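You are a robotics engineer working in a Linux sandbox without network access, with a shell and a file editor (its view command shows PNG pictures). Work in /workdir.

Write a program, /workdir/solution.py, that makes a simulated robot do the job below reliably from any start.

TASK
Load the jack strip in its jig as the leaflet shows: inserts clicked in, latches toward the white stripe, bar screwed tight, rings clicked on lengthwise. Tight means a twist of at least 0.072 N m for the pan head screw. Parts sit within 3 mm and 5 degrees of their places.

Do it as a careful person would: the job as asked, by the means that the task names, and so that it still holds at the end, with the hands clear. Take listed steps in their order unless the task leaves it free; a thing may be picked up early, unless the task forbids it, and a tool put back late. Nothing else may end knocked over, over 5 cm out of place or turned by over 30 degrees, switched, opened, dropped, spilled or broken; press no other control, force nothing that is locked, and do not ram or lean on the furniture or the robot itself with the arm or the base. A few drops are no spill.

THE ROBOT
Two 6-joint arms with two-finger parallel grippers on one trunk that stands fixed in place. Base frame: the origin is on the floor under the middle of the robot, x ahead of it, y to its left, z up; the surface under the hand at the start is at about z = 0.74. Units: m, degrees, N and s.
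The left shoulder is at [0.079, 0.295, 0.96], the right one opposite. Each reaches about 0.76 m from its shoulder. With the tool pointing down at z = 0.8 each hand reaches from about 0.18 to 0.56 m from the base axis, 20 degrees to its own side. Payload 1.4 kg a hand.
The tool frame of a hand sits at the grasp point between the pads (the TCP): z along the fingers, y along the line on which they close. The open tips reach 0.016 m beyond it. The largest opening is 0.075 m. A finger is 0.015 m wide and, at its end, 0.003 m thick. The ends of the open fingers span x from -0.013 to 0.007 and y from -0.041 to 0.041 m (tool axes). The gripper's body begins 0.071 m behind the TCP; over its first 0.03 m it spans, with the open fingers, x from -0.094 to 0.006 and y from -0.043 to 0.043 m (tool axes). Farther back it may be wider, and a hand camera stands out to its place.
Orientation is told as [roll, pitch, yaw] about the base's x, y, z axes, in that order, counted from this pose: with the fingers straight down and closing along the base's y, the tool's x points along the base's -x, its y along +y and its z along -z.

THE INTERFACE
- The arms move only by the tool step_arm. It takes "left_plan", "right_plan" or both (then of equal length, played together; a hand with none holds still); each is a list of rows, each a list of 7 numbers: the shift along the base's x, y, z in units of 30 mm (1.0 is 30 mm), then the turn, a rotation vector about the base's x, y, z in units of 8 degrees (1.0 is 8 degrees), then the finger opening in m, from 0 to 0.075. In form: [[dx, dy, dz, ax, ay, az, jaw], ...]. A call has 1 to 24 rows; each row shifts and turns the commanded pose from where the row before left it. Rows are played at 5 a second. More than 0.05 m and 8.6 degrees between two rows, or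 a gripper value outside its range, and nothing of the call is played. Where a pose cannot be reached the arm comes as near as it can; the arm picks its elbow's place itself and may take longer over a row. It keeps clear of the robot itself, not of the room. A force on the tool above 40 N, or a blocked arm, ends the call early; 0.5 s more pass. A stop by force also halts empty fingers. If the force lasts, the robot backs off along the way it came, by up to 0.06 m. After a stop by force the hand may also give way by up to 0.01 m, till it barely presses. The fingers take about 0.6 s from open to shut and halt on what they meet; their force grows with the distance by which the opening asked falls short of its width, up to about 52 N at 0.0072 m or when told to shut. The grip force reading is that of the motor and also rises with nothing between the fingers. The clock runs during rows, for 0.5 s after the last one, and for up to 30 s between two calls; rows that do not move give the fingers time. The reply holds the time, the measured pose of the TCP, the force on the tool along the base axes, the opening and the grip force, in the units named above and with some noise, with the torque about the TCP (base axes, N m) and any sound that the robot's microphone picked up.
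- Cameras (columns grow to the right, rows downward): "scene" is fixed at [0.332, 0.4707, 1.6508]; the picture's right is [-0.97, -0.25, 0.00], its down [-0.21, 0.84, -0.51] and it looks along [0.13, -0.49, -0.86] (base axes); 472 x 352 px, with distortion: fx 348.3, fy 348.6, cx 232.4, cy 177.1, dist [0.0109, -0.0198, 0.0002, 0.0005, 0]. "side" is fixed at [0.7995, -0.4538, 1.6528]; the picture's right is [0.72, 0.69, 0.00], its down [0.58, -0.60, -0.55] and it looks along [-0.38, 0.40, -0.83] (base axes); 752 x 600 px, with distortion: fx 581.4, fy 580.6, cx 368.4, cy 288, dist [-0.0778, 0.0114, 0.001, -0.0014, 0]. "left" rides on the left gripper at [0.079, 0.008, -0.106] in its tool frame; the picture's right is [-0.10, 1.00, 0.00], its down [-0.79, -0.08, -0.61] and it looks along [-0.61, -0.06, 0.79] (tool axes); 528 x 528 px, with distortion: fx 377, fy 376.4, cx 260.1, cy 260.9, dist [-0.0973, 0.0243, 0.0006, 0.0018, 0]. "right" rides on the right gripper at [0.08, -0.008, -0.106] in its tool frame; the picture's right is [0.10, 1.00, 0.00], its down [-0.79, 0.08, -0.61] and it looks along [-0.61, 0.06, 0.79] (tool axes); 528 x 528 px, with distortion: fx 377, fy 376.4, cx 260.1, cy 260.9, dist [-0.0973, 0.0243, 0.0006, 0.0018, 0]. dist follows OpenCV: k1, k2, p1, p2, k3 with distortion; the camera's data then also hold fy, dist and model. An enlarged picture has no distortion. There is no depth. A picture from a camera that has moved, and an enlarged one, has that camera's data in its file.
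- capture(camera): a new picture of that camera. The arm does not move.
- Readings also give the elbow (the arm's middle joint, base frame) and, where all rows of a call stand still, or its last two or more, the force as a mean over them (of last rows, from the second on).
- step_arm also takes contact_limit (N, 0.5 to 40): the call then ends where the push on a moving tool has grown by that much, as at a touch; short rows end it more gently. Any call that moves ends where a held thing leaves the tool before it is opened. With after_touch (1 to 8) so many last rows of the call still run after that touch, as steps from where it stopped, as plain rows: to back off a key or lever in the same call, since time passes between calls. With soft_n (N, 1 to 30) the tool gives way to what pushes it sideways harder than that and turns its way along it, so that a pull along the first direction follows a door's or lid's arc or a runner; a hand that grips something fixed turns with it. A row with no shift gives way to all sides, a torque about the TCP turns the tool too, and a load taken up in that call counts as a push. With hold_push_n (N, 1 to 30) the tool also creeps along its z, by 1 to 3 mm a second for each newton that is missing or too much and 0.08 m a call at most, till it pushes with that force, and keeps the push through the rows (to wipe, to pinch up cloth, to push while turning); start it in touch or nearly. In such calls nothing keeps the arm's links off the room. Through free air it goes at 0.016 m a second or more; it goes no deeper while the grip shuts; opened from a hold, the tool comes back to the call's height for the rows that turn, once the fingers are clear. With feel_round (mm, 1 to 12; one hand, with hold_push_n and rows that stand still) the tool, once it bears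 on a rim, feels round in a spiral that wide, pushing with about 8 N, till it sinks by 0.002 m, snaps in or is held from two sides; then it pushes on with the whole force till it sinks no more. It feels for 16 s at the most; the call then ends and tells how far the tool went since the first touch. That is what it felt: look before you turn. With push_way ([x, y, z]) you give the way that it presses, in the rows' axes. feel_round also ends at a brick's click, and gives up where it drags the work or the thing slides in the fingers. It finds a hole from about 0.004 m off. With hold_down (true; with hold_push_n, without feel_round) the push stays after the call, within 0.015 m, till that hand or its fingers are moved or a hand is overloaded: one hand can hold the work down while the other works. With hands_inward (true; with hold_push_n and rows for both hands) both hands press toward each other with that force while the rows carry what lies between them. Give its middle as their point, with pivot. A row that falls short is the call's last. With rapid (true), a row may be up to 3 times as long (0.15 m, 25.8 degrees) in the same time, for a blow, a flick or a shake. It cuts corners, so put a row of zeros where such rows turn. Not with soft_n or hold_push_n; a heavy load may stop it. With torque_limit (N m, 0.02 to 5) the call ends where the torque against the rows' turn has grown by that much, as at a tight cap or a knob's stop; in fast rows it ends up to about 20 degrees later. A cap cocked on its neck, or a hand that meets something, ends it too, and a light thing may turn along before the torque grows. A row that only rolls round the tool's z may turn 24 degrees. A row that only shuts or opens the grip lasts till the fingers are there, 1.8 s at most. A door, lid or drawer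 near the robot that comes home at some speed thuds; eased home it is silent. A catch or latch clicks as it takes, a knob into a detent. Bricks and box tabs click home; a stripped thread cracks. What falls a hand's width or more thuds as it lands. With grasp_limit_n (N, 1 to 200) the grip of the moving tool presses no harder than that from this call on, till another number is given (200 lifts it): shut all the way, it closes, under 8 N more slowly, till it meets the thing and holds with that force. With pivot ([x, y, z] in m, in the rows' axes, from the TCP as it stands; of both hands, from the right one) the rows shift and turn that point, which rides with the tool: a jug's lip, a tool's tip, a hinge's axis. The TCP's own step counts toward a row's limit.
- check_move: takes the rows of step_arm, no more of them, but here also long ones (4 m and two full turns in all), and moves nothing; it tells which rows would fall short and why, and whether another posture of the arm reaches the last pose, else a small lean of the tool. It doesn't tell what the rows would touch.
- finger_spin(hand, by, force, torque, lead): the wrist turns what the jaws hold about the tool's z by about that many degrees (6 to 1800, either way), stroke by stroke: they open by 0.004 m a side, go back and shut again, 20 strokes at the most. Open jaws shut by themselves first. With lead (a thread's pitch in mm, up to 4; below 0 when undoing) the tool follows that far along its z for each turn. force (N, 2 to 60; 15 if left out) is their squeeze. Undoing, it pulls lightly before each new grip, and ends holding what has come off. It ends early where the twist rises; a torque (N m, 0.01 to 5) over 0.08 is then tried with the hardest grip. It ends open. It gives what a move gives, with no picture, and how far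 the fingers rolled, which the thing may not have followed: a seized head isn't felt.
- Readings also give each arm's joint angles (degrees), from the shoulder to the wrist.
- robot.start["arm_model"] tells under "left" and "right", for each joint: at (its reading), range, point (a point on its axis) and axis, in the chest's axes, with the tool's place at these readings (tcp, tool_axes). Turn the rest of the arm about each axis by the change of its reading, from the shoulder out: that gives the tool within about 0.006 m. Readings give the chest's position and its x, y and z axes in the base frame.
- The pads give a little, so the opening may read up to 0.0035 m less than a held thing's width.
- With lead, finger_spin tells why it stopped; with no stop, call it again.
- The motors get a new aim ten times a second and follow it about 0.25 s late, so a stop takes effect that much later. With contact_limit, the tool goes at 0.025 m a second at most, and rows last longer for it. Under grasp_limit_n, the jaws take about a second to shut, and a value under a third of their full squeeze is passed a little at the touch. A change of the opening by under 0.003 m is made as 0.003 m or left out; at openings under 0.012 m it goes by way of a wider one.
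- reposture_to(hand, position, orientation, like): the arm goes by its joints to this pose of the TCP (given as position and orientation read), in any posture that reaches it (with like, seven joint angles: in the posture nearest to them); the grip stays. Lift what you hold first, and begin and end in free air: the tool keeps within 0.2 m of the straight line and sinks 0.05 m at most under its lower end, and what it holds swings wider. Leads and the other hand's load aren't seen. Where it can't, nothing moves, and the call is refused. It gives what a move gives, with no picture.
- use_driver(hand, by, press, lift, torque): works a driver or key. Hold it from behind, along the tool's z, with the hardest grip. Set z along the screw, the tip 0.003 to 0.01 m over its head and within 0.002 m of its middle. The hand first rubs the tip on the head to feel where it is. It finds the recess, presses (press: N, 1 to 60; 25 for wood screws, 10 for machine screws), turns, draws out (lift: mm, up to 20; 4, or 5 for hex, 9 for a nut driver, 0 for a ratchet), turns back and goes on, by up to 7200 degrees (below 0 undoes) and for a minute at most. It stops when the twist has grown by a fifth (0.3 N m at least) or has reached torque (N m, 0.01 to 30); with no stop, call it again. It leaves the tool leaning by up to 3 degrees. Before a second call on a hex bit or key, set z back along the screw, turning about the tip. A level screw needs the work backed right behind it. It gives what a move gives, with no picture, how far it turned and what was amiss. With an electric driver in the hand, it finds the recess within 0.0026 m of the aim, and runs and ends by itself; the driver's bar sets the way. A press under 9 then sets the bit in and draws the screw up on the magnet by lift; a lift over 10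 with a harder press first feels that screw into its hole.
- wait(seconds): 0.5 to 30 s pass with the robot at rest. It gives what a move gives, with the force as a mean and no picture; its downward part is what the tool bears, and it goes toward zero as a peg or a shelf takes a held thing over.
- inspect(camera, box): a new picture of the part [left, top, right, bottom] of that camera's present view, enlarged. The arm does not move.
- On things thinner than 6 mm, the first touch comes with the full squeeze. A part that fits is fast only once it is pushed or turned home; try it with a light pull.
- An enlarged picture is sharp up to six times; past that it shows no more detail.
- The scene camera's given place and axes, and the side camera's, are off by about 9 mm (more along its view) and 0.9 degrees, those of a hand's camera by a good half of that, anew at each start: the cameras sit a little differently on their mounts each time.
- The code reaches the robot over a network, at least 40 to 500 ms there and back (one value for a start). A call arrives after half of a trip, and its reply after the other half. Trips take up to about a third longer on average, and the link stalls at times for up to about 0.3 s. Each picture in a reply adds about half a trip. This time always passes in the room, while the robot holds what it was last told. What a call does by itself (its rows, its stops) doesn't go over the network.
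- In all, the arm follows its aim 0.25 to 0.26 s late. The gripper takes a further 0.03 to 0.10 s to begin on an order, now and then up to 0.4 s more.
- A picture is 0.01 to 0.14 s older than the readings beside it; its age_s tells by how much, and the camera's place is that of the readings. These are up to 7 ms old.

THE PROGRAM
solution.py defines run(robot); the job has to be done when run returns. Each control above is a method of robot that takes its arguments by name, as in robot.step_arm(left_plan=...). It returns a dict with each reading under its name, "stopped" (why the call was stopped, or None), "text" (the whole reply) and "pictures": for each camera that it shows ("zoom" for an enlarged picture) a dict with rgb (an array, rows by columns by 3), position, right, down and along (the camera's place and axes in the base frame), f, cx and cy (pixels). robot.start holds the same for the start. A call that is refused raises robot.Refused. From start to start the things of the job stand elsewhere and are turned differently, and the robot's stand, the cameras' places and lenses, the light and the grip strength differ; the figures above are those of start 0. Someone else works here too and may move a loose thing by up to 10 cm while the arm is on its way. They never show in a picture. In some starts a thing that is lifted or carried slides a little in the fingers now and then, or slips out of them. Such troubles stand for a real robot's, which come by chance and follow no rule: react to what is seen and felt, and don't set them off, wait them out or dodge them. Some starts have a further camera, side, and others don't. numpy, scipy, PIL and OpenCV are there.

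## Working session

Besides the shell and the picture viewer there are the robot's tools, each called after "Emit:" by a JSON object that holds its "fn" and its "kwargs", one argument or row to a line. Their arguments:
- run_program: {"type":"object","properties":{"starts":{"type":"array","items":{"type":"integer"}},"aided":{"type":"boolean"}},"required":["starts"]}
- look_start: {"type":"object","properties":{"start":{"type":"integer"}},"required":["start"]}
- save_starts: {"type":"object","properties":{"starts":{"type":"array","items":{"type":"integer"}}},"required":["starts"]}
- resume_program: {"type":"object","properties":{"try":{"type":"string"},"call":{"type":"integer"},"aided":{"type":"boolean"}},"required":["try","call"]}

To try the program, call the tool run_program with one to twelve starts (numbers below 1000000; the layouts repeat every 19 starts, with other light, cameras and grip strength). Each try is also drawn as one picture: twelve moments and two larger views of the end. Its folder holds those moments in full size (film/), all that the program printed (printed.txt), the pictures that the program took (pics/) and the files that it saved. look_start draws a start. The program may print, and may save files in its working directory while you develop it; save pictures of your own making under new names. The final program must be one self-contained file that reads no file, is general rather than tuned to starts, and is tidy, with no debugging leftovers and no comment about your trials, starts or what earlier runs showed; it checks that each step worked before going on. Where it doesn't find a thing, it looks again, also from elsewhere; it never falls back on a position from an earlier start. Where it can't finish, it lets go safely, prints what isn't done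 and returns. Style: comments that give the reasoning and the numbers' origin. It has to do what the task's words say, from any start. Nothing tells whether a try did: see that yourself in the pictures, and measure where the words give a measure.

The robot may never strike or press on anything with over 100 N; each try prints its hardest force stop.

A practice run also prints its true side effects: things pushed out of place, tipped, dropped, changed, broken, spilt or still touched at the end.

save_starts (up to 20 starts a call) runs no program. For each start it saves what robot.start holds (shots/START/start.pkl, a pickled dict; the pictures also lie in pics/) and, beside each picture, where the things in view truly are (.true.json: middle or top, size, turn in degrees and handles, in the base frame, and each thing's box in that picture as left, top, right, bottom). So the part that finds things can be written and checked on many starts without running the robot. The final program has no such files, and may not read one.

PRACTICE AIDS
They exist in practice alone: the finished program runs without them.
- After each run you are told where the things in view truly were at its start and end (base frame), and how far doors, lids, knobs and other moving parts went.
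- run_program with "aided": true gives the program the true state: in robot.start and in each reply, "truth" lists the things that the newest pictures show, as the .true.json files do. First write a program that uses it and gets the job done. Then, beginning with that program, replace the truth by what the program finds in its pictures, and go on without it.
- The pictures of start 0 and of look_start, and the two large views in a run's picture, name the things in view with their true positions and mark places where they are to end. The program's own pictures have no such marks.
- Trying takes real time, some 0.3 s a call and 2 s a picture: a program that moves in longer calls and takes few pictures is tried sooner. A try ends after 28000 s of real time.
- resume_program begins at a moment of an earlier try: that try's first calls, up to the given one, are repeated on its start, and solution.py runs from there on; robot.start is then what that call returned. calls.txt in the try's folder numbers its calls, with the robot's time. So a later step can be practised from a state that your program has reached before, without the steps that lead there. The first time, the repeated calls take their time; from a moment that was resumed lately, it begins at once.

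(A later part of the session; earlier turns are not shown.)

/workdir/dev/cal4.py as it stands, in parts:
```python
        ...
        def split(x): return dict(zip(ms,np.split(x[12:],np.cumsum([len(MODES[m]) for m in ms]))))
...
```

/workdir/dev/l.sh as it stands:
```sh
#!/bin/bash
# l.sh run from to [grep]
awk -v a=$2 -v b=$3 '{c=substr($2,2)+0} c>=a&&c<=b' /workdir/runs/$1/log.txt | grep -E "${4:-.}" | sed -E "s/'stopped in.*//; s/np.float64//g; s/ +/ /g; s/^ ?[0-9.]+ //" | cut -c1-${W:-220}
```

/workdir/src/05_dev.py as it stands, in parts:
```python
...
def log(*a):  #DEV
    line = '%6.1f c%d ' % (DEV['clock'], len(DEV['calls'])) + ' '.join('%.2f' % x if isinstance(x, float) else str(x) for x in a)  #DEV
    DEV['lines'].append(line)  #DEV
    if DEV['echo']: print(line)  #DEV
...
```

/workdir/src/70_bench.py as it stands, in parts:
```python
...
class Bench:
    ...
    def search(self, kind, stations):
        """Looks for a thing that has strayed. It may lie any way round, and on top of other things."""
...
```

```bash
cd /workdir/dev && for s in 50 56 58; do echo == $s; W=230 ./l.sh 027_start$s 0 9999 'RESULT resisted|STEP the.*screw|TRUE.*pan|torque_limit' | grep -B4 -E 'RESULT resisted' | grep -E 'torque_limit|TRUE|RESULT' | sed -E 's/lag \[[^]]*\]//' | awk '/TRUE/{t=$0; next} /torque_limit/{m=$0; next} {print m " || " t}' | sed -E 's/TRUE pan head screw//' ; done
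```

```text
== 50
c696 mv l 17 [ 0.8 112.9 56.4]  F [ 7.4 -1.8 2.2] T [0.13, 0.14, -0.08] jaw 7.60 58.60 {'torque_limit': 0.09} stopped in row 7 (left hand): the torque grew by the amount asked; the commanded pose i || c697  [0.505, 0.111, 0.806] 99.00 0
c708 mv l 17 [ 1.8 112.7 56.7]  F [ 7.2 -1.4 2.4] T [0.06, -0.09, -0.09] jaw 7.80 58.70 {'torque_limit': 0.09} stopped in row 10 (left hand): the torque grew by the amount asked; the commanded pose || c708  [0.505, 0.112, 0.806] 59.00 0
c722 mv l 17 [ 1.4 112.3 56.8]  F [ 7.4 -2.1 2.6] T [0.22, 0.04, -0.08] jaw 7.80 58.90 {'torque_limit': 0.12} stopped in row 9 (left hand): the torque grew by the amount asked; the commanded pose i || c722  [0.505, 0.112, 0.806] 24.00 0
c749 mv l 17 [ 1.7 113.1 56.3]  F [ 7.7 -1.9 3.5] T [0.09, 0.07, -0.07] jaw 7.80 59.00 {'torque_limit': 0.09} stopped in row 9 (left hand): the torque grew by the amount asked; the commanded pose i || c749  [0.505, 0.112, 0.806] -75.00 0
c764 mv l 17 [ 1.2 112.5 56.9]  F [ 8.1 -2.3 2.9] T [0.16, 0.12, -0.1] jaw 7.80 59.50 {'torque_limit': 0.09} stopped in row 8 (left hand): the torque grew by the amount asked; the commanded pose is || c765  [0.505, 0.111, 0.806] -97.00 0
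c814 mv l 17 [ 1.8 112.4 56.8]  F [ 8.4 -3.5 2.2] T [0.02, -0.01, -0.1] jaw 7.80 58.90 {'torque_limit': 0.09} stopped in row 10 (left hand): the torque grew by the amount asked; the commanded pose  || c814  [0.505, 0.111, 0.805] -119.00 0
c828 mv l 17 [ 1.6 111.8 56.5]  F [ 8.4 -2.7 2.7] T [0.08, 0.09, -0.07] jaw 7.80 58.60 {'torque_limit': 0.09} stopped in row 11 (left hand): the torque grew by the amount asked; the commanded pose || c828  [0.505, 0.111, 0.805] -162.00 0
c842 mv l 17 [ 1.7 111.7 57.1]  F [ 9.5 -4.1 2.2] T [0.08, -0.05, -0.1] jaw 7.80 58.90 {'torque_limit': 0.12} stopped in row 11 (left hand): the torque grew by the amount asked; the commanded pose || c842  [0.505, 0.111, 0.805] 150.00 0
c1108 mv r 17 [ 0.6 -113.7 56.6]  F [-6.6 -1.1 -0.6] T [-0.1, 0.04, -0.01] jaw 7.80 59.00 {'torque_limit': 0.09} stopped in row 9 (right hand): the torque grew by the amount asked; the commanded  || c1109  [0.505, -0.113, 0.807] -46.00 0
c1162 mv r 17 [ 1. -113.2 57. ]  F [-8.6 -2.2 -1.8] T [-0.01, 0.03, -0.04] jaw 7.80 59.00 {'torque_limit': 0.09} stopped in row 10 (right hand): the torque grew by the amount asked; the commanded p || c1162  [0.505, -0.113, 0.806] -62.00 0
c1279 mv r 17 [ 0.4 -112.4 57.1]  F [-7.9 -2.8 -0.6] T [0.02, 0.03, -0.01] jaw 7.30 59.30 {'torque_limit': 0.09} stopped in row 8 (right hand): the torque grew by the amount asked; the commanded  || c1279  [0.504, -0.113, 0.804] -60.00 0
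c1294 mv r 17 [ 0.8 -111.7 56.1]  F [-7.1 -1.4 -2.5] T [0.07, -0.08, -0.06] jaw 7.30 59.00 {'torque_limit': 0.09} stopped in row 13 (right hand): the torque grew by the amount asked; the commanded || c1294  [0.505, -0.112, 0.804] -109.00 0
c1307 mv r 17 [ 0.7 -112.6 56.6]  F [-12.2 -3.3 -1.8] T [0.03, -0.03, -0.09] jaw 7.30 58.80 {'torque_limit': 0.12} stopped in row 4 (right hand): the torque grew by the amount asked; the commande || c1307  [0.505, -0.112, 0.804] -113.00 0
== 56
c685 mv l 16 [ 0.2 110.8 57.1]  F [10.1 -3. 2.4] T [0.08, 0.14, -0.04] jaw 7.80 59.80 {'torque_limit': 0.09} stopped in row 11 (left hand): the torque grew by the amount asked; the commanded pose is || c685  [0.505, 0.111, 0.805] 129.00 0
c750 mv l 16 [ 0.7 112. 56.5]  F [ 7.4 -2.5 2.3] T [0.09, -0.04, -0.09] jaw 7.20 60.20 {'torque_limit': 0.09} stopped in row 6 (left hand): the torque grew by the amount asked; the commanded pose is  || c750  [0.505, 0.111, 0.804] 103.00 0
c763 mv l 16 [ 0.4 111.5 56.9]  F [ 8.7 -2. 2.4] T [0.04, 0.12, -0.04] jaw 7.20 60.10 {'torque_limit': 0.09} stopped in row 7 (left hand): the torque grew by the amount asked; the commanded pose is n || c764  [0.505, 0.112, 0.804] 93.00 0
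c778 mv l 15 [ 0.1 110.9 56.8]  F [ 4.5 -0.5 3.4] T [0.08, -0.02, -0.07] jaw 7.20 59.70 {'torque_limit': 0.12} stopped in row 9 (left hand): the torque grew by the amount asked; the commanded pose is || c778  [0.505, 0.112, 0.804] 86.00 0
c1332 mv r 14 [ -0.8 -112.3 56.6]  F [-9.7 -3.1 -0.7] T [0.09, -0.01, -0.08] jaw 7.20 59.90 {'torque_limit': 0.09} stopped in row 11 (right hand): the torque grew by the amount asked; the commanded pos || c1332  [0.505, -0.112, 0.804] -110.00 0
c1345 mv r 13 [ -0.2 -111.6 56.5]  F [-7.4 -2.4 -1.6] T [0.02, 0.01, -0.08] jaw 7.20 60.00 {'torque_limit': 0.09} stopped in row 4 (right hand): the torque grew by the amount asked; the commanded po || c1346  [0.505, -0.112, 0.804] -112.00 0
c1360 mv r 14 [ 0.4 -113. 56.7]  F [-6.2 -1.7 -1.8] T [0.01, -0.03, -0.04] jaw 7.20 59.90 {'torque_limit': 0.12} stopped in row 4 (right hand): the torque grew by the amount asked; the commanded pos || c1346  [0.505, -0.112, 0.804] -112.00 0
== 58
c819 mv l 12 [ 1.4 112.2 56. ]  F [ 5.1 -1.8 2.6] T [0.06, -0.08, 0.01] jaw 7.70 50.70 {'torque_limit': 0.09} stopped in row 7 (left hand): the torque grew by the amount asked; the commanded pose i || c819  [0.505, 0.112, 0.805] 146.00 0
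c885 mv l 12 [ 0.9 112.2 55.8]  F [ 2.5 -1.3 0.8] T [0.05, -0.02, -0.02] jaw 7.40 50.60 {'torque_limit': 0.09} stopped in row 4 (left hand): the torque grew by the amount asked; the commanded pose  || c885  [0.505, 0.112, 0.804] -109.00 0
c897 mv l 12 [ 1. 112. 56.9]  F [0.1 0. 1.2] T [0.02, -0.05, -0.03] jaw 7.40 50.90 {'torque_limit': 0.09} stopped in row 3 (left hand): the torque grew by the amount asked; the commanded pose is n || c897  [0.505, 0.112, 0.804] -112.00 0
c908 mv l 11 [ 0.8 112.8 56.6]  F [ 6.3 -1.8 2.2] T [0.03, 0.0, -0.02] jaw 7.20 50.70 {'torque_limit': 0.12} stopped in row 4 (left hand): the torque grew by the amount asked; the commanded pose is || c908  [0.505, 0.112, 0.804] -114.00 0
c1284 mv r 16 [ -1. -110.3 55.4]  F [-6. -2.6 -1.6] T [0.07, -0.02, 0.0] jaw 7.20 51.40 {'torque_limit': 0.09} stopped in row 15 (right hand): the torque grew by the amount asked; the commanded pose i || c1284  [0.505, -0.112, 0.804] -111.00 0
c1298 mv r 16 [ 0.8 -111.7 57.1]  F [-10.6 -3.3 -0.3] T [0.05, -0.03, -0.06] jaw 7.40 51.00 {'torque_limit': 0.09} stopped in row 3 (right hand): the torque grew by the amount asked; the commanded  || c1284  [0.505, -0.112, 0.804] -111.00 0
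c1319 mv r 16 [ 0.5 -113.1 56.5]  F [5.8 1.6 1.8] T [-0.06, -0.01, -0.06] jaw 7.70 51.30 {'torque_limit': 0.09} stopped in row 4 (right hand): the torque grew by the amount asked; the commanded pos || c1313  [0.505, -0.112, 0.804] -116.00 0
c1332 mv r 16 [ 1.2 -113.2 56.3]  F [-8.6 -3. -2.7] T [-0.02, 0.03, -0.04] jaw 7.70 50.90 {'torque_limit': 0.09} stopped in row 3 (right hand): the torque grew by the amount asked; the commanded po || c1332  [0.505, -0.112, 0.804] -117.00 0
c1347 mv r 16 [ -0.9 -111.3 56.2]  F [-7.2 -2.1 -1.9] T [0.05, -0.03, 0.0] jaw 7.40 51.20 {'torque_limit': 0.12} stopped in row 9 (right hand): the torque grew by the amount asked; the commanded po || c1332  [0.505, -0.112, 0.804] -117.00 0
```

```bash
cd /workdir/dev; cat > fs.py <<'E'
import sys,glob,re
for d in sorted(glob.glob('/workdir/runs/'+sys.argv[1])):
    last={};seq={1:[],-1:[]};cur=None
    for l in open(d+'/log.txt'):
        if 'STEP the left screw' in l: cur=1
        if 'STEP the right screw' in l: cur=-1
        m=re.search(r'TRUE pan head screw \[(.*), (.*), (.*)\] (\S+)',l)
        if m and abs(abs(float(m[2]))-.112)<.006 and abs(float(m[1])-.505)<.006: last[1 if float(m[2])>0 else -1]=(float(m[3]),int(float(m[4])))
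        if 'RESULT' in l and cur: seq[cur].append(l.split()[-1][0])
    print(d[-2:],*[(last.get(s),''.join(seq[s]).replace('t','.')) for s in (1,-1)])
E
python3 fs.py '019*'; python3 fs.py '021*'; python3 fs.py '027*'
```

```text
35 ((0.804, 97), '...............................rrr') ((0.804, -99), '...............................rrr')
36 ((0.805, -130), '...............................rrr') ((0.805, -111), '...............................rrr')
37 ((0.805, 85), '.........................rr.......rrr') ((0.804, -123), '................................r......rrr')
38 ((0.805, -147), '......................r...........rrr') ((0.805, -158), '...............................rrr')
39 ((0.804, 175), '..............................................................rrr') ((0.804, -156), '.................................rrr')
40 ((0.805, -102), '...............................rrr') ((0.807, 142), '.............................f..rrr')
41 (None, '') (None, '')
42 ((0.804, -157), '..........................r..r.r.......rrr') ((0.805, -160), '....e................................rrr')
43 ((0.804, -117), '...............................rrr') ((0.805, -95), '...............................rrr')
44 ((0.804, 151), '...............................rrr') ((0.804, -173), '.......................................rrr')
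45 ((0.804, -154), '....................................rrr') ((0.804, -98), '...............................rrr')
46 ((0.805, 11), '................................rrr') ((0.805, -125), '...............................rrr')
47 ((0.804, 142), '................................rrr') ((0.804, -146), '..e...............................rrr')
48 ((0.804, -127), '...............................rrr') ((0.804, -124), '..e..........................rrr')
49 ((0.805, -142), '........................f...........rrr') ((0.804, -144), '...............................rrr')
50 ((0.805, 63), '...........................r....rrr') ((0.805, -146), '...............................rrr')
51 ((0.804, -126), '................r....rr......rrr') ((0.804, -110), '.................r......r......rrr')
52 ((0.804, -157), '............................rrr') ((0.804, -99), '...............................rrr')
53 ((0.804, 167), '............................r.....rrr') ((0.804, -127), '...............................rrr')
54 ((0.804, 21), '................................rrr') ((0.804, -98), '...............................rrr')
55 ((0.804, -130), '...............................rrr') ((0.804, 114), '.....................rr........rrr')
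56 (None, '') (None, '')
57 ((0.805, -166), '...............................rrr') ((0.805, -150), '.................r......r......rrr')
58 ((0.809, -11), '....rr...r.rrrr..rre...refee.....eeeeeeeeeeeeeeeeeeeeeeeeeeeeeee') (None, '')
50 ((0.805, 150), '...............rrr.rr.....rrr') ((0.804, -113), '...e...........r.....r..........rrr')
56 ((0.804, 87), '...........................r......rrr') ((0.804, -112), '.......................................rrr')
58 ((0.804, -113), '...........................................r......rrr') ((0.804, -117), '.................................rr.rrr')
```

```bash
cd /workdir && cat src/00_head.py src/10_geometry.py src/50_arm.py
```

```text
import contextlib
import copy
import itertools

import cv2
import numpy as np
from scipy.optimize import least_squares
from scipy.spatial import ConvexHull
from scipy.spatial.transform import Rotation

# ---------------------------------------------------------------------------
# Poses (4 x 4 matrices, metres)
# ---------------------------------------------------------------------------

MM = 0.001
X, Y, Z = np.eye(3)
FINGERS_DOWN = np.diag([-1.0, 1.0, -1.0])   # tool axes at orientation [0, 0, 0]


def unit(v):
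    return v / np.maximum(np.linalg.norm(v, axis=-1, keepdims=True), 1e-12)


def turn(vector):
    """Rotation matrix of a rotation vector."""
    return cv2.Rodrigues(np.asarray(vector, float))[0]


def turn_vector(matrix):
    return Rotation.from_matrix(matrix).as_rotvec()


def pose(rotation=None, position=(0, 0, 0)):
    out = np.eye(4)
    if rotation is not None:
        out[:3, :3] = rotation
    out[:3, 3] = position
    return out


def shift(x=0.0, y=0.0, z=0.0):
    return pose(None, (x, y, z))


def spin(axis, degrees):
    return pose(turn(np.radians(degrees) * np.asarray(axis)))


def inverse(frame):
    return pose(frame[:3, :3].T, -frame[:3, :3].T @ frame[:3, 3])


def carry(frame, points):
    return np.asarray(points) @ frame[:3, :3].T + frame[:3, 3]


def gap(goal, frame):
    """Shift and rotation vector, in the outer axes, that take frame to goal; also for stacks of frames."""
    rotation = goal[..., :3, :3] @ np.swapaxes(frame[..., :3, :3], -1, -2)
    return np.concatenate([goal[..., :3, 3] - frame[..., :3, 3], turn_vector(rotation)], -1)


def stepped(frame, step):
    """The opposite of gap: frame after such a shift and rotation."""
    return pose(turn(step[3:]) @ frame[:3, :3], frame[:3, 3] + step[:3])


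def angle_between(a, b):
    return np.degrees(np.arccos(np.clip(unit(a) @ unit(b), -1, 1)))


def lean(frame):
    return angle_between(frame[:3, 2], Z)


def heading(frame):
    return np.degrees(np.arctan2(frame[1, 0], frame[0, 0]))


def spread(mm, degrees):
    """Standard deviations of a pose; each part is one number or one for each axis."""
    return np.r_[np.broadcast_to(mm, 3) * MM, np.radians(np.broadcast_to(degrees, 3))]


# ---------------------------------------------------------------------------
# The arms. The world's frame is the strip's: each arm learns from pictures of
# the strip where it stands and how far its readings are off.
# ---------------------------------------------------------------------------

TABLE = -28 * MM                # the jig holds the plate this far above the table
TABLE_IN_BASE = 0.74            # from the robot's description
JOINTS = [0, 1, 3, 4, 5, 6]     # the third of the seven angles belongs to no joint
ROW_UNITS = spread(30, 8)
LAG = spread((9, 9, 13), 2)     # a tool that trails its aim by more is held up by something


class Trouble(Exception):
    """A step did not work."""


def squared(frame):
    """A frame whose axes were given with few digits, made square again."""
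    return pose(turn(turn_vector(frame[:3, :3])), frame[:3, 3])


def camera_frame(data):
    return squared(pose(np.array([data["right"], data["down"], data["along"]]).T, data["position"]))


def damped(step):
    """Joints that stick and slip overshoot small steps by as much again, so the first 2 mm and 0.6 degrees count half."""
    return step - np.clip(step, -spread(2, 0.6), spread(2, 0.6)) / 2


class Chain:
    """An arm's joints as the robot describes them. Works on stacks of postures and frames."""

    def __init__(self, start, side):
        model = start["arm_model"][side]
        chest = pose(np.array(start["chest axes"]).T, start["chest position"])
        self.zero = np.radians(model["at"])[JOINTS]
        self.limits = np.radians(model["range"])[JOINTS].T
        self.limits[0, 2] = np.radians(29)   # with a straighter elbow the arm shakes by a centimetre
        self.tool = squared(chest @ pose(np.array(model["tool_axes"]).T, model["tcp"]))
        self.points = carry(chest, model["point"])[JOINTS]
        self.axes = unit(np.array(model["axis"])[JOINTS] @ chest[:3, :3].T)
        self.twists = np.zeros((6, 4, 4))
        self.twists[:, :3, :3] = np.cross(np.eye(3), self.axes[:, None])
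        self.twists[:, :3, 3] = np.cross(self.points, self.axes)

    def forward(self, angles):
        """The tool's frames and their Jacobians."""
        frames, axes, points = np.tile(np.eye(4), (len(angles), 1, 1)), [], []
        for twist, axis, point, angle in zip(self.twists, self.axes, self.points, (angles - self.zero).T):
            axes.append(frames[:, :3, :3] @ axis)
            points.append(frames[:, :3, :3] @ point + frames[:, :3, 3])
            angle = angle[:, None, None]
            frames = frames @ (np.eye(4) + np.sin(angle) * twist + (1 - np.cos(angle)) * (twist @ twist))
        frames = frames @ self.tool
        columns = np.concatenate([np.cross(axes, frames[:, :3, 3] - np.array(points)), axes], -1)
        return frames, np.moveaxis(columns, 0, -1)

    def solve(self, goals, limits):
        """The postures within limits that come nearest to the goals, and whether they reach them."""
        angles = np.tile(np.radians([0.0, 30, 80, 60, 90, 0]), (len(goals), 1))   # hand down, elbow up
        scale = np.array([1, 1, 1, 0.2, 0.2, 0.2])   # a radian counts as the hand's length
        open_ = np.arange(len(goals))
        for _ in range(24):
            if not len(open_):
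                break
            now = angles[open_]
            frames, jacobians = self.forward(now)
            misses = (gap(goals[open_], frames) * scale)[..., None]
            slopes = np.swapaxes(jacobians, 1, 2) * scale
            # Damping that grows with the miss keeps the search calm where a goal is out of reach.
            damping = (1e-5 + 0.05 * (misses ** 2).sum(1, keepdims=True)) * np.eye(6)
            for _ in range(2):   # the second time without the joints that would pass their limits
                steps = np.linalg.solve(slopes @ np.swapaxes(slopes, 1, 2) + damping, slopes @ misses)[..., 0]
                slopes *= np.where(steps > 0, now < limits[1], now > limits[0])[..., None]
            steps *= np.minimum(1, 0.5 / (np.abs(steps).max(1, keepdims=True) + 1e-12))
            angles[open_] = np.clip(now + steps, *limits)
            open_ = open_[np.linalg.norm(misses, axis=(1, 2)) > 0.03 * MM]
        return angles, ~np.isin(np.arange(len(goals)), open_)


class Arm:
    # What is unknown about an arm, with the spread that each part was seen to have: the
    # strip's pose in the base frame, the zeros of the joints, and the camera's seat on the hand.
    DOUBTS = np.r_[spread((1000, 1000, 10), (0.4, 0.4, 1000)),
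                   np.radians([0.5, 0.5, 0.5, 4, 2, 3]), spread(5, 0.4)]

    def __init__(self, robot, side):
        self.robot, self.side = robot, side
        self.outward = 1 if side == "left" else -1
        self.chain = Chain(robot.start, side)
        self._note(robot.start)
        self.command, self.jaw = self.reading, WIDE_OPEN
        self.clicked = False
        self.lens = robot.start["pictures"][side]
        self.given_mount = inverse(self.reading) @ camera_frame(self.lens)
        self.sightings, self.finger_sighting = [], None
        self.expected = np.r_[0, 0, TABLE_IN_BASE - TABLE, np.zeros(15)]
        self._assume(self.expected)

    # --- where the hand truly is

    def _assume(self, errors):
        self.errors = errors
        self.stand = inverse(stepped(pose(turn(errors[5] * Z)), np.r_[errors[:5], 0]))
        self.offsets = errors[6:12]
        self.mount = stepped(self.given_mount, errors[12:])

    def _angles(self, read_frame):
        return self.chain.solve(read_frame[None], self.chain.limits + [[-0.3], [0.3]])[0][0]   # soft joints overshoot

    def placed(self, angles):
        """The true tool frames for postures as the motors read them."""
        return self.stand @ self.chain.forward(angles + self.offsets)[0]

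    def postures(self, frames):
        """Motor angles for true tool frames, and the degrees left to the nearest limit (below 0: no way)."""
        angles, reached = self.chain.solve(inverse(self.stand) @ np.array(frames), self.chain.limits + self.offsets)
        angles = angles - self.offsets
        slack = np.minimum(angles - self.chain.limits[0], self.chain.limits[1] - angles).min(1)
        return angles, np.where(reached, np.degrees(slack), -90)

    def reaches(self, frames, slack):
        return (self.postures(frames)[1] > slack).all()

    @property
    def tool(self):
        return self.placed(self._angles(self.reading)[None])[0]

    @property
    def aim(self):
        """Where the tool would be if the soft joints followed their command exactly."""
        return self.placed(self._angles(self.command)[None])[0]

    def anchor(self, error=None):
        """Takes out an error that a picture has shown at this posture; with none, goes back to the calibration."""
        if error is None:
            self._assume(self.errors)
        else:
            self.stand = inverse(error) @ self.stand

    def learn_fingers(self, picture, fit):
        self.finger_sighting = inverse(picture.camera) @ fit.frame
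        self._calibrate()

    def learn_strip(self, picture, fit):
        # Play in the joints leaves about 0.7 mm and 0.13 degrees that no calibration explains.
        covariance = np.linalg.inv(fit.weight + np.eye(6)) + np.diag(spread(0.7, 0.13) ** 2)
        self.sightings.append((self._angles(self.reading), inverse(picture.camera) @ fit.frame,
                               np.linalg.inv(np.linalg.cholesky(covariance))))
        if len(self.sightings) == 1:
            strip = inverse(self.stand) @ fit.frame
            self.errors = np.r_[strip[:3, 3], 0, 0, np.arctan2(strip[1, 0], strip[0, 0]), self.errors[6:]]
        self._calibrate()

    def _calibrate(self):
        def misses(errors):
            self._assume(errors)
            parts = [(errors - self.expected) / self.DOUBTS]
            if self.finger_sighting is not None:   # the fingers are fitted to about 0.3 mm
                parts.append((self.mount @ self.finger_sighting)[:3, 3] / (0.3 * MM))
            if self.sightings:
                angles, strips, scales = map(np.array, zip(*self.sightings))
                parts.append(scales @ gap(self.placed(angles) @ self.mount @ strips, np.eye(4))[..., None])
            return np.concatenate([part.ravel() for part in parts])

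        self._assume(least_squares(misses, self.errors, loss="soft_l1", f_scale=2, max_nfev=40).x)
        log('calib', self.side, len(self.sightings), self.errors[:6] * U, np.degrees(self.offsets), self.errors[12:] * U, 'worst', np.abs(misses(self.errors)).max().round(1))  #DEV

    # --- moving

    def _note(self, reply):
        rotation = Rotation.from_euler("xyz", reply[f"{self.side}_orientation"], degrees=True).as_matrix()
        self.reading = pose(rotation @ FINGERS_DOWN, reply[f"{self.side}_position"])
        self.opening = reply[f"{self.side}_opening"]
        self.force = np.array(reply[f"{self.side}_contact_force"])
        self.reply = reply

    def play(self, angles, jaw=None, pace=40, rest=0, **options):
        """Moves through postures, at most pace mm a row. Tells whether it got to the end."""
        self.jaw = self.jaw if jaw is None else float(np.clip(jaw, 0, WIDE_OPEN))
        rows, angles = [], np.clip(angles, *self.chain.limits)
        # A stretched arm swings its elbow far for a short step, and then shakes: a degree counts as 5 mm.
        swings = np.degrees(abs(np.diff(angles, axis=0, prepend=[self._angles(self.command)]))[:, :3].max(1))
        for frame, swing in zip(self.chain.forward(angles)[0], swings):
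            step = gap(frame, self.command)
            length = max(np.linalg.norm(step[:3]) / MM, 5 * swing)
            count = int(max(length / pace, np.linalg.norm(step[3:] / ROW_UNITS[3:]))) + 1
            rows += [[*(step / count / ROW_UNITS).tolist(), self.jaw]] * count
            self.command = frame
        rows += [[0.0] * 6 + [self.jaw]] * rest
        for first in range(0, len(rows), 24):
            self._note(self.robot.step_arm(**{f"{self.side}_plan": rows[first:first + 24]}, **options))
            self.clicked |= "snap" in self.reply["text"]
            trace(self, len(rows), options)  #DEV
            if self.reply["stopped"] or "out of reach" in self.reply["text"]:
                self.command = self.reading   # a call that ends early leaves the command where the tool is
                return False
        return True

    def move(self, frame, **options):
        """Aims the tool at a true frame, along a straight line."""
        return self.play(self.postures([frame])[0], **options)

    def correct(self, frame, **options):
        """Changes the aim by what the tool lacks to a frame."""
        aim = stepped(self.aim, damped(gap(frame, self.tool)))
        return self.move(stepped(frame, np.clip(gap(aim, frame), -LAG, LAG)), **options)

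    def settle(self, frame, within, tries=6):
        """Corrects till the tool is within so many millimetres of a frame, along its own axes."""
        for _ in range(tries):
            if (abs(carry(inverse(frame), self.tool[:3, 3])) < np.multiply(within, MM)).all():
                break
            self.correct(frame, pace=5)

    def rise(self, height, **options):
        return self.move(shift(z=height) @ self.aim, **options)

    def feel_in(self, force):
        """Feels round for a hole below and pushes home. The robot then leaves its command where the
        tool has got to, or, if it found nothing, 5 mm lower."""
        unfinished = self.move(self.aim, rest=10, hold_push_n=force, push_way=[0, 0, -1], feel_round=3)
        self.command = shift(z=-5 * MM * unfinished) @ self.reading

    def reset_aim(self):
        """Rows only add to the robot's command; this sets it. For use in free air."""
        position, orientation, like = (self.reply[f"{self.side}_{name}"]
                                       for name in ("position", "orientation", "joint angles"))
        self._note(self.reply)
        with contextlib.suppress(self.robot.Refused):   # at the very end of its reach the old command has to do
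            reply = self.robot.reposture_to(hand=self.side, position=position, orientation=orientation, like=like)
            self.command = self.reading
            self._note(reply)
            trace(self, 0, 'reset')  #DEV

    def grip(self, jaw, **options):
        return self.move(self.aim, jaw=jaw, **options)

    # --- looking

    def look(self, point=None, width=None, past_fingers=True):
        """A picture about width metres wide at a point, or of the whole view."""
        box = [0, 0, *(np.array(self.lens["rgb"].shape[1::-1]) - 1)]
        if point is not None:
            seen = carry(inverse(self.tool @ self.mount), point)
            flat = seen[:2] / seen[2]
            flat *= 1 + self.lens["dist"][0] * min(flat @ flat, 1)
            half = np.clip(width / seen[2] * self.lens["f"], box[2] / 6, box[2]) / 2   # sharp up to six times
            middle = np.clip(flat * self.lens["f"] + (self.lens["cx"], self.lens["cy"]), half, np.array(box[2:]) - half)
            box = [*(middle - half), *(middle + half)]
        data = self.robot.inspect(camera=self.side, box=[int(round(edge)) for edge in box])["pictures"]["zoom"]
        self.reading = camera_frame(data) @ inverse(self.given_mount)   # the arm may have crept since
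        tool = self.tool
        blinds = [(make_hand(self.opening), tool)] if past_fingers else []
        return numbered(self, data, Picture(data, tool @ self.mount, blinds))  #DEV
        return Picture(data, tool @ self.mount, blinds)
```

```bash
cd /workdir/dev && cat > fs.py <<'E'
import sys,glob,re,pickle,numpy as np
for d in sorted(sum((glob.glob('/workdir/runs/'+a) for a in sys.argv[1:]),[])):
    D=pickle.load(open(d+'/dev.pkl','rb'));cur=None;ev={1:[],-1:[]}
    for l in open(d+'/log.txt'):
        if 'STEP the left screw' in l: cur=1
        if 'STEP the right screw' in l: cur=-1
        w=l.split()
        if cur and w[2] in('RESULT','NECK'): ev[cur].append((int(w[1][1:]),w[2],w[3]))
    for s in (1,-1):
        if not ev[s]: continue
        ang={};a=None;tot=0;z=None;cross=None
        for i in range(ev[s][0][0],min(ev[s][-1][0]+4,len(D['calls']))):
            for t in D['calls'][i][2].get('truth') or []:
                c=t.get('centre')
                if t['name'].startswith('pan') and abs(c[1]-s*.112)<.006 and abs(c[0]-.505)<.006:
                    if a is not None: tot-=(t['yaw']-a+180)%360-180
                    a=t['yaw'];z=c[2]
                    if cross is None and z<.8055: cross=tot
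            ang[i+1]=tot
        res=[(c,r) for c,k,r in ev[s] if k=='RESULT'];necks=[r for c,k,r in ev[s] if k=='NECK']
        st=np.diff([0]+[ang.get(c,0) for c,r in res])
        print(d[-11:-8],d[-2:],'LR'[s<0],'tot %4d'%tot,'after.8055 %4d'%(tot-(cross or 0)),z,'last',' '.join('%s%d'%(r[0],x) for (c,r),x in list(zip(res,st))[-5:]),'neck',*necks[-3:])
E
python3 fs.py '019*' '021*' '027*'; grep -l -i crack ../runs/0*/log.txt
```

```text
019 35 L tot 2173 after.8055  645 0.804 last t72 t68 r12 r5 r3 neck 39.57 39.00 38.64
019 35 R tot 2168 after.8055  644 0.804 last t69 t67 r19 r2 r2 neck 39.39 38.71 38.42
019 36 L tot 2157 after.8055  634 0.804 last t69 t71 r8 r1 r3 neck 39.83 39.10 39.28
019 36 R tot 2166 after.8055  640 0.804 last t71 t68 r2 r8 r6 neck 39.32 38.85 38.56
019 37 L tot 2181 after.8055  702 0.804 last t64 t63 r52 r28 r6 neck 39.72 39.13 38.86
019 37 R tot 2164 after.8055  697 0.804 last t55 t52 r48 r3 r3 neck 39.26 38.85 38.60
019 38 L tot 2189 after.8055  687 0.804 last t66 t62 r43 r7 r3 neck 39.60 39.01 38.62
019 38 R tot 2167 after.8055  641 0.804 last t68 t68 r14 r2 r4 neck 39.50 38.90 38.51
019 39 L tot 2167 after.8055  683 0.804 last t34 t33 r24 r2 r2 neck 39.37 39.10 38.96
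019 39 R tot 2165 after.8055  683 0.804 last t66 t64 r32 r4 r3 neck 39.54 39.00 38.58
019 40 L tot 2158 after.8055  638 0.804 last t69 t69 r13 r0 r2 neck 39.65 39.20 38.99
019 40 R tot 2168 after.8055  647 0.804 last t68 t68 r31 r3 r15 neck 39.33 38.84 38.55
019 42 L tot 2171 after.8055  675 0.804 last t25 t58 r18 r0 r1 neck 39.51 38.30 38.98
019 42 R tot 2184 after.8055  692 0.804 last t60 t58 r31 r3 r4 neck 39.48 38.44 38.48
019 43 L tot 2157 after.8055  630 0.804 last t68 t69 r5 r2 r2 neck 39.60 39.02 38.75
019 43 R tot 2165 after.8055  640 0.804 last t70 t68 r16 r0 r0 neck 39.42 38.86 38.67
019 44 L tot 2236 after.8055  703 0.804 last t69 t69 r57 r5 r18 neck 39.74 39.19 38.98
019 44 R tot 2168 after.8055  695 0.804 last t54 t53 r32 r12 r4 neck 39.55 38.93 38.66
019 45 L tot 2195 after.8055  653 0.804 last t58 t59 r41 r15 r5 neck 39.76 39.14 38.89
019 45 R tot 2168 after.8055  640 0.804 last t70 t67 r9 r5 r5 neck 39.40 38.84 38.62
019 46 L tot 2240 after.8055  644 0.804 last t71 t69 r13 r-3 r7 neck 39.76 39.17 38.82
019 46 R tot 2166 after.8055  640 0.804 last t66 t69 r12 r5 r4 neck 39.90 38.83 38.43
021 47 L tot 2243 after.8055  645 0.804 last t68 t69 r12 r2 r3 neck 39.51 38.30 38.30
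021 47 R tot 2172 after.8055  694 0.804 last t64 t64 r44 r5 r4 neck 39.28 38.82 38.65
021 48 L tot 2170 after.8055  642 0.804 last t69 t69 r9 r9 r5 neck 39.68 39.12 38.97
021 48 R tot 2167 after.8055  686 0.804 last t74 t75 r70 r18 r1 neck 39.57 39.09 38.30
021 49 L tot 2168 after.8055  689 0.804 last t60 t60 r16 r3 r13 neck 39.27 39.32 39.00
021 49 R tot 2171 after.8055  649 0.804 last t70 t69 r12 r7 r6 neck 39.25 38.69 38.53
021 50 L tot 2174 after.8055  696 0.804 last t69 t70 r23 r7 r3 neck 40.09 39.45 39.20
021 50 R tot 2173 after.8055  712 0.804 last t70 t66 r11 r6 r5 neck 39.40 38.66 38.31
021 51 L tot 2167 after.8055  635 0.804 last t74 t74 r66 r16 r3 neck 39.52 38.91 38.73
021 51 R tot 2164 after.8055  659 0.804 last t69 t71 r38 r5 r3 neck 39.33 38.30 38.30
021 52 L tot 2169 after.8055  684 0.804 last t84 t75 r61 r6 r13 neck 40.09 39.66 39.01
021 52 R tot 2165 after.8055  640 0.804 last t69 t68 r19 r1 r0 neck 39.50 38.93 38.59
021 53 L tot 2235 after.8055  689 0.804 last t65 t63 r47 r14 r8 neck 40.00 39.25 39.52
021 53 R tot 2152 after.8055  691 0.804 last t71 t59 r2 r-1 r5 neck 39.36 38.86 38.56
021 54 L tot 2231 after.8055  706 0.804 last t70 t68 r8 r1 r3 neck 39.77 39.13 39.37
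021 54 R tot 2168 after.8055  645 0.804 last t70 t67 r19 r2 r2 neck 39.32 38.76 38.42
021 55 L tot 2156 after.8055  634 0.804 last t69 t71 r5 r1 r4 neck 39.20 38.87 38.71
021 55 R tot 2166 after.8055  645 0.804 last t70 t68 r25 r0 r5 neck 39.32 38.63 38.40
021 57 L tot 2188 after.8055  662 0.804 last t69 t70 r33 r1 r5 neck 38.96 38.85 39.25
021 57 R tot 2169 after.8055  647 0.804 last t70 t70 r26 r3 r4 neck 39.34 38.86 38.52
021 58 L tot 1332 after.8055 1332 0.809 last e38 e-37 e35 e-2 e-26 neck 43.85 43.85 43.85
027 50 L tot 1716 after.8055  196 0.805 last t70 t70 r35 r43 r48 neck 40.77 40.55 40.29
027 50 R tot 2154 after.8055  631 0.804 last t71 t68 r26 r49 r4 neck 39.52 39.20 38.81
027 56 L tot 2178 after.8055  703 0.804 last t63 t55 r11 r10 r7 neck 39.41 39.11 39.52
027 56 R tot 2167 after.8055  696 0.804 last t54 t56 r42 r2 r0 neck 39.85 38.97 38.65
027 58 L tot 2154 after.8055  680 0.804 last t43 t35 r7 r3 r2 neck 39.63 39.79 39.28
027 58 R tot 2173 after.8055  694 0.804 last r0 t5 r0 r0 r1 neck 38.67 38.56 38.48
```

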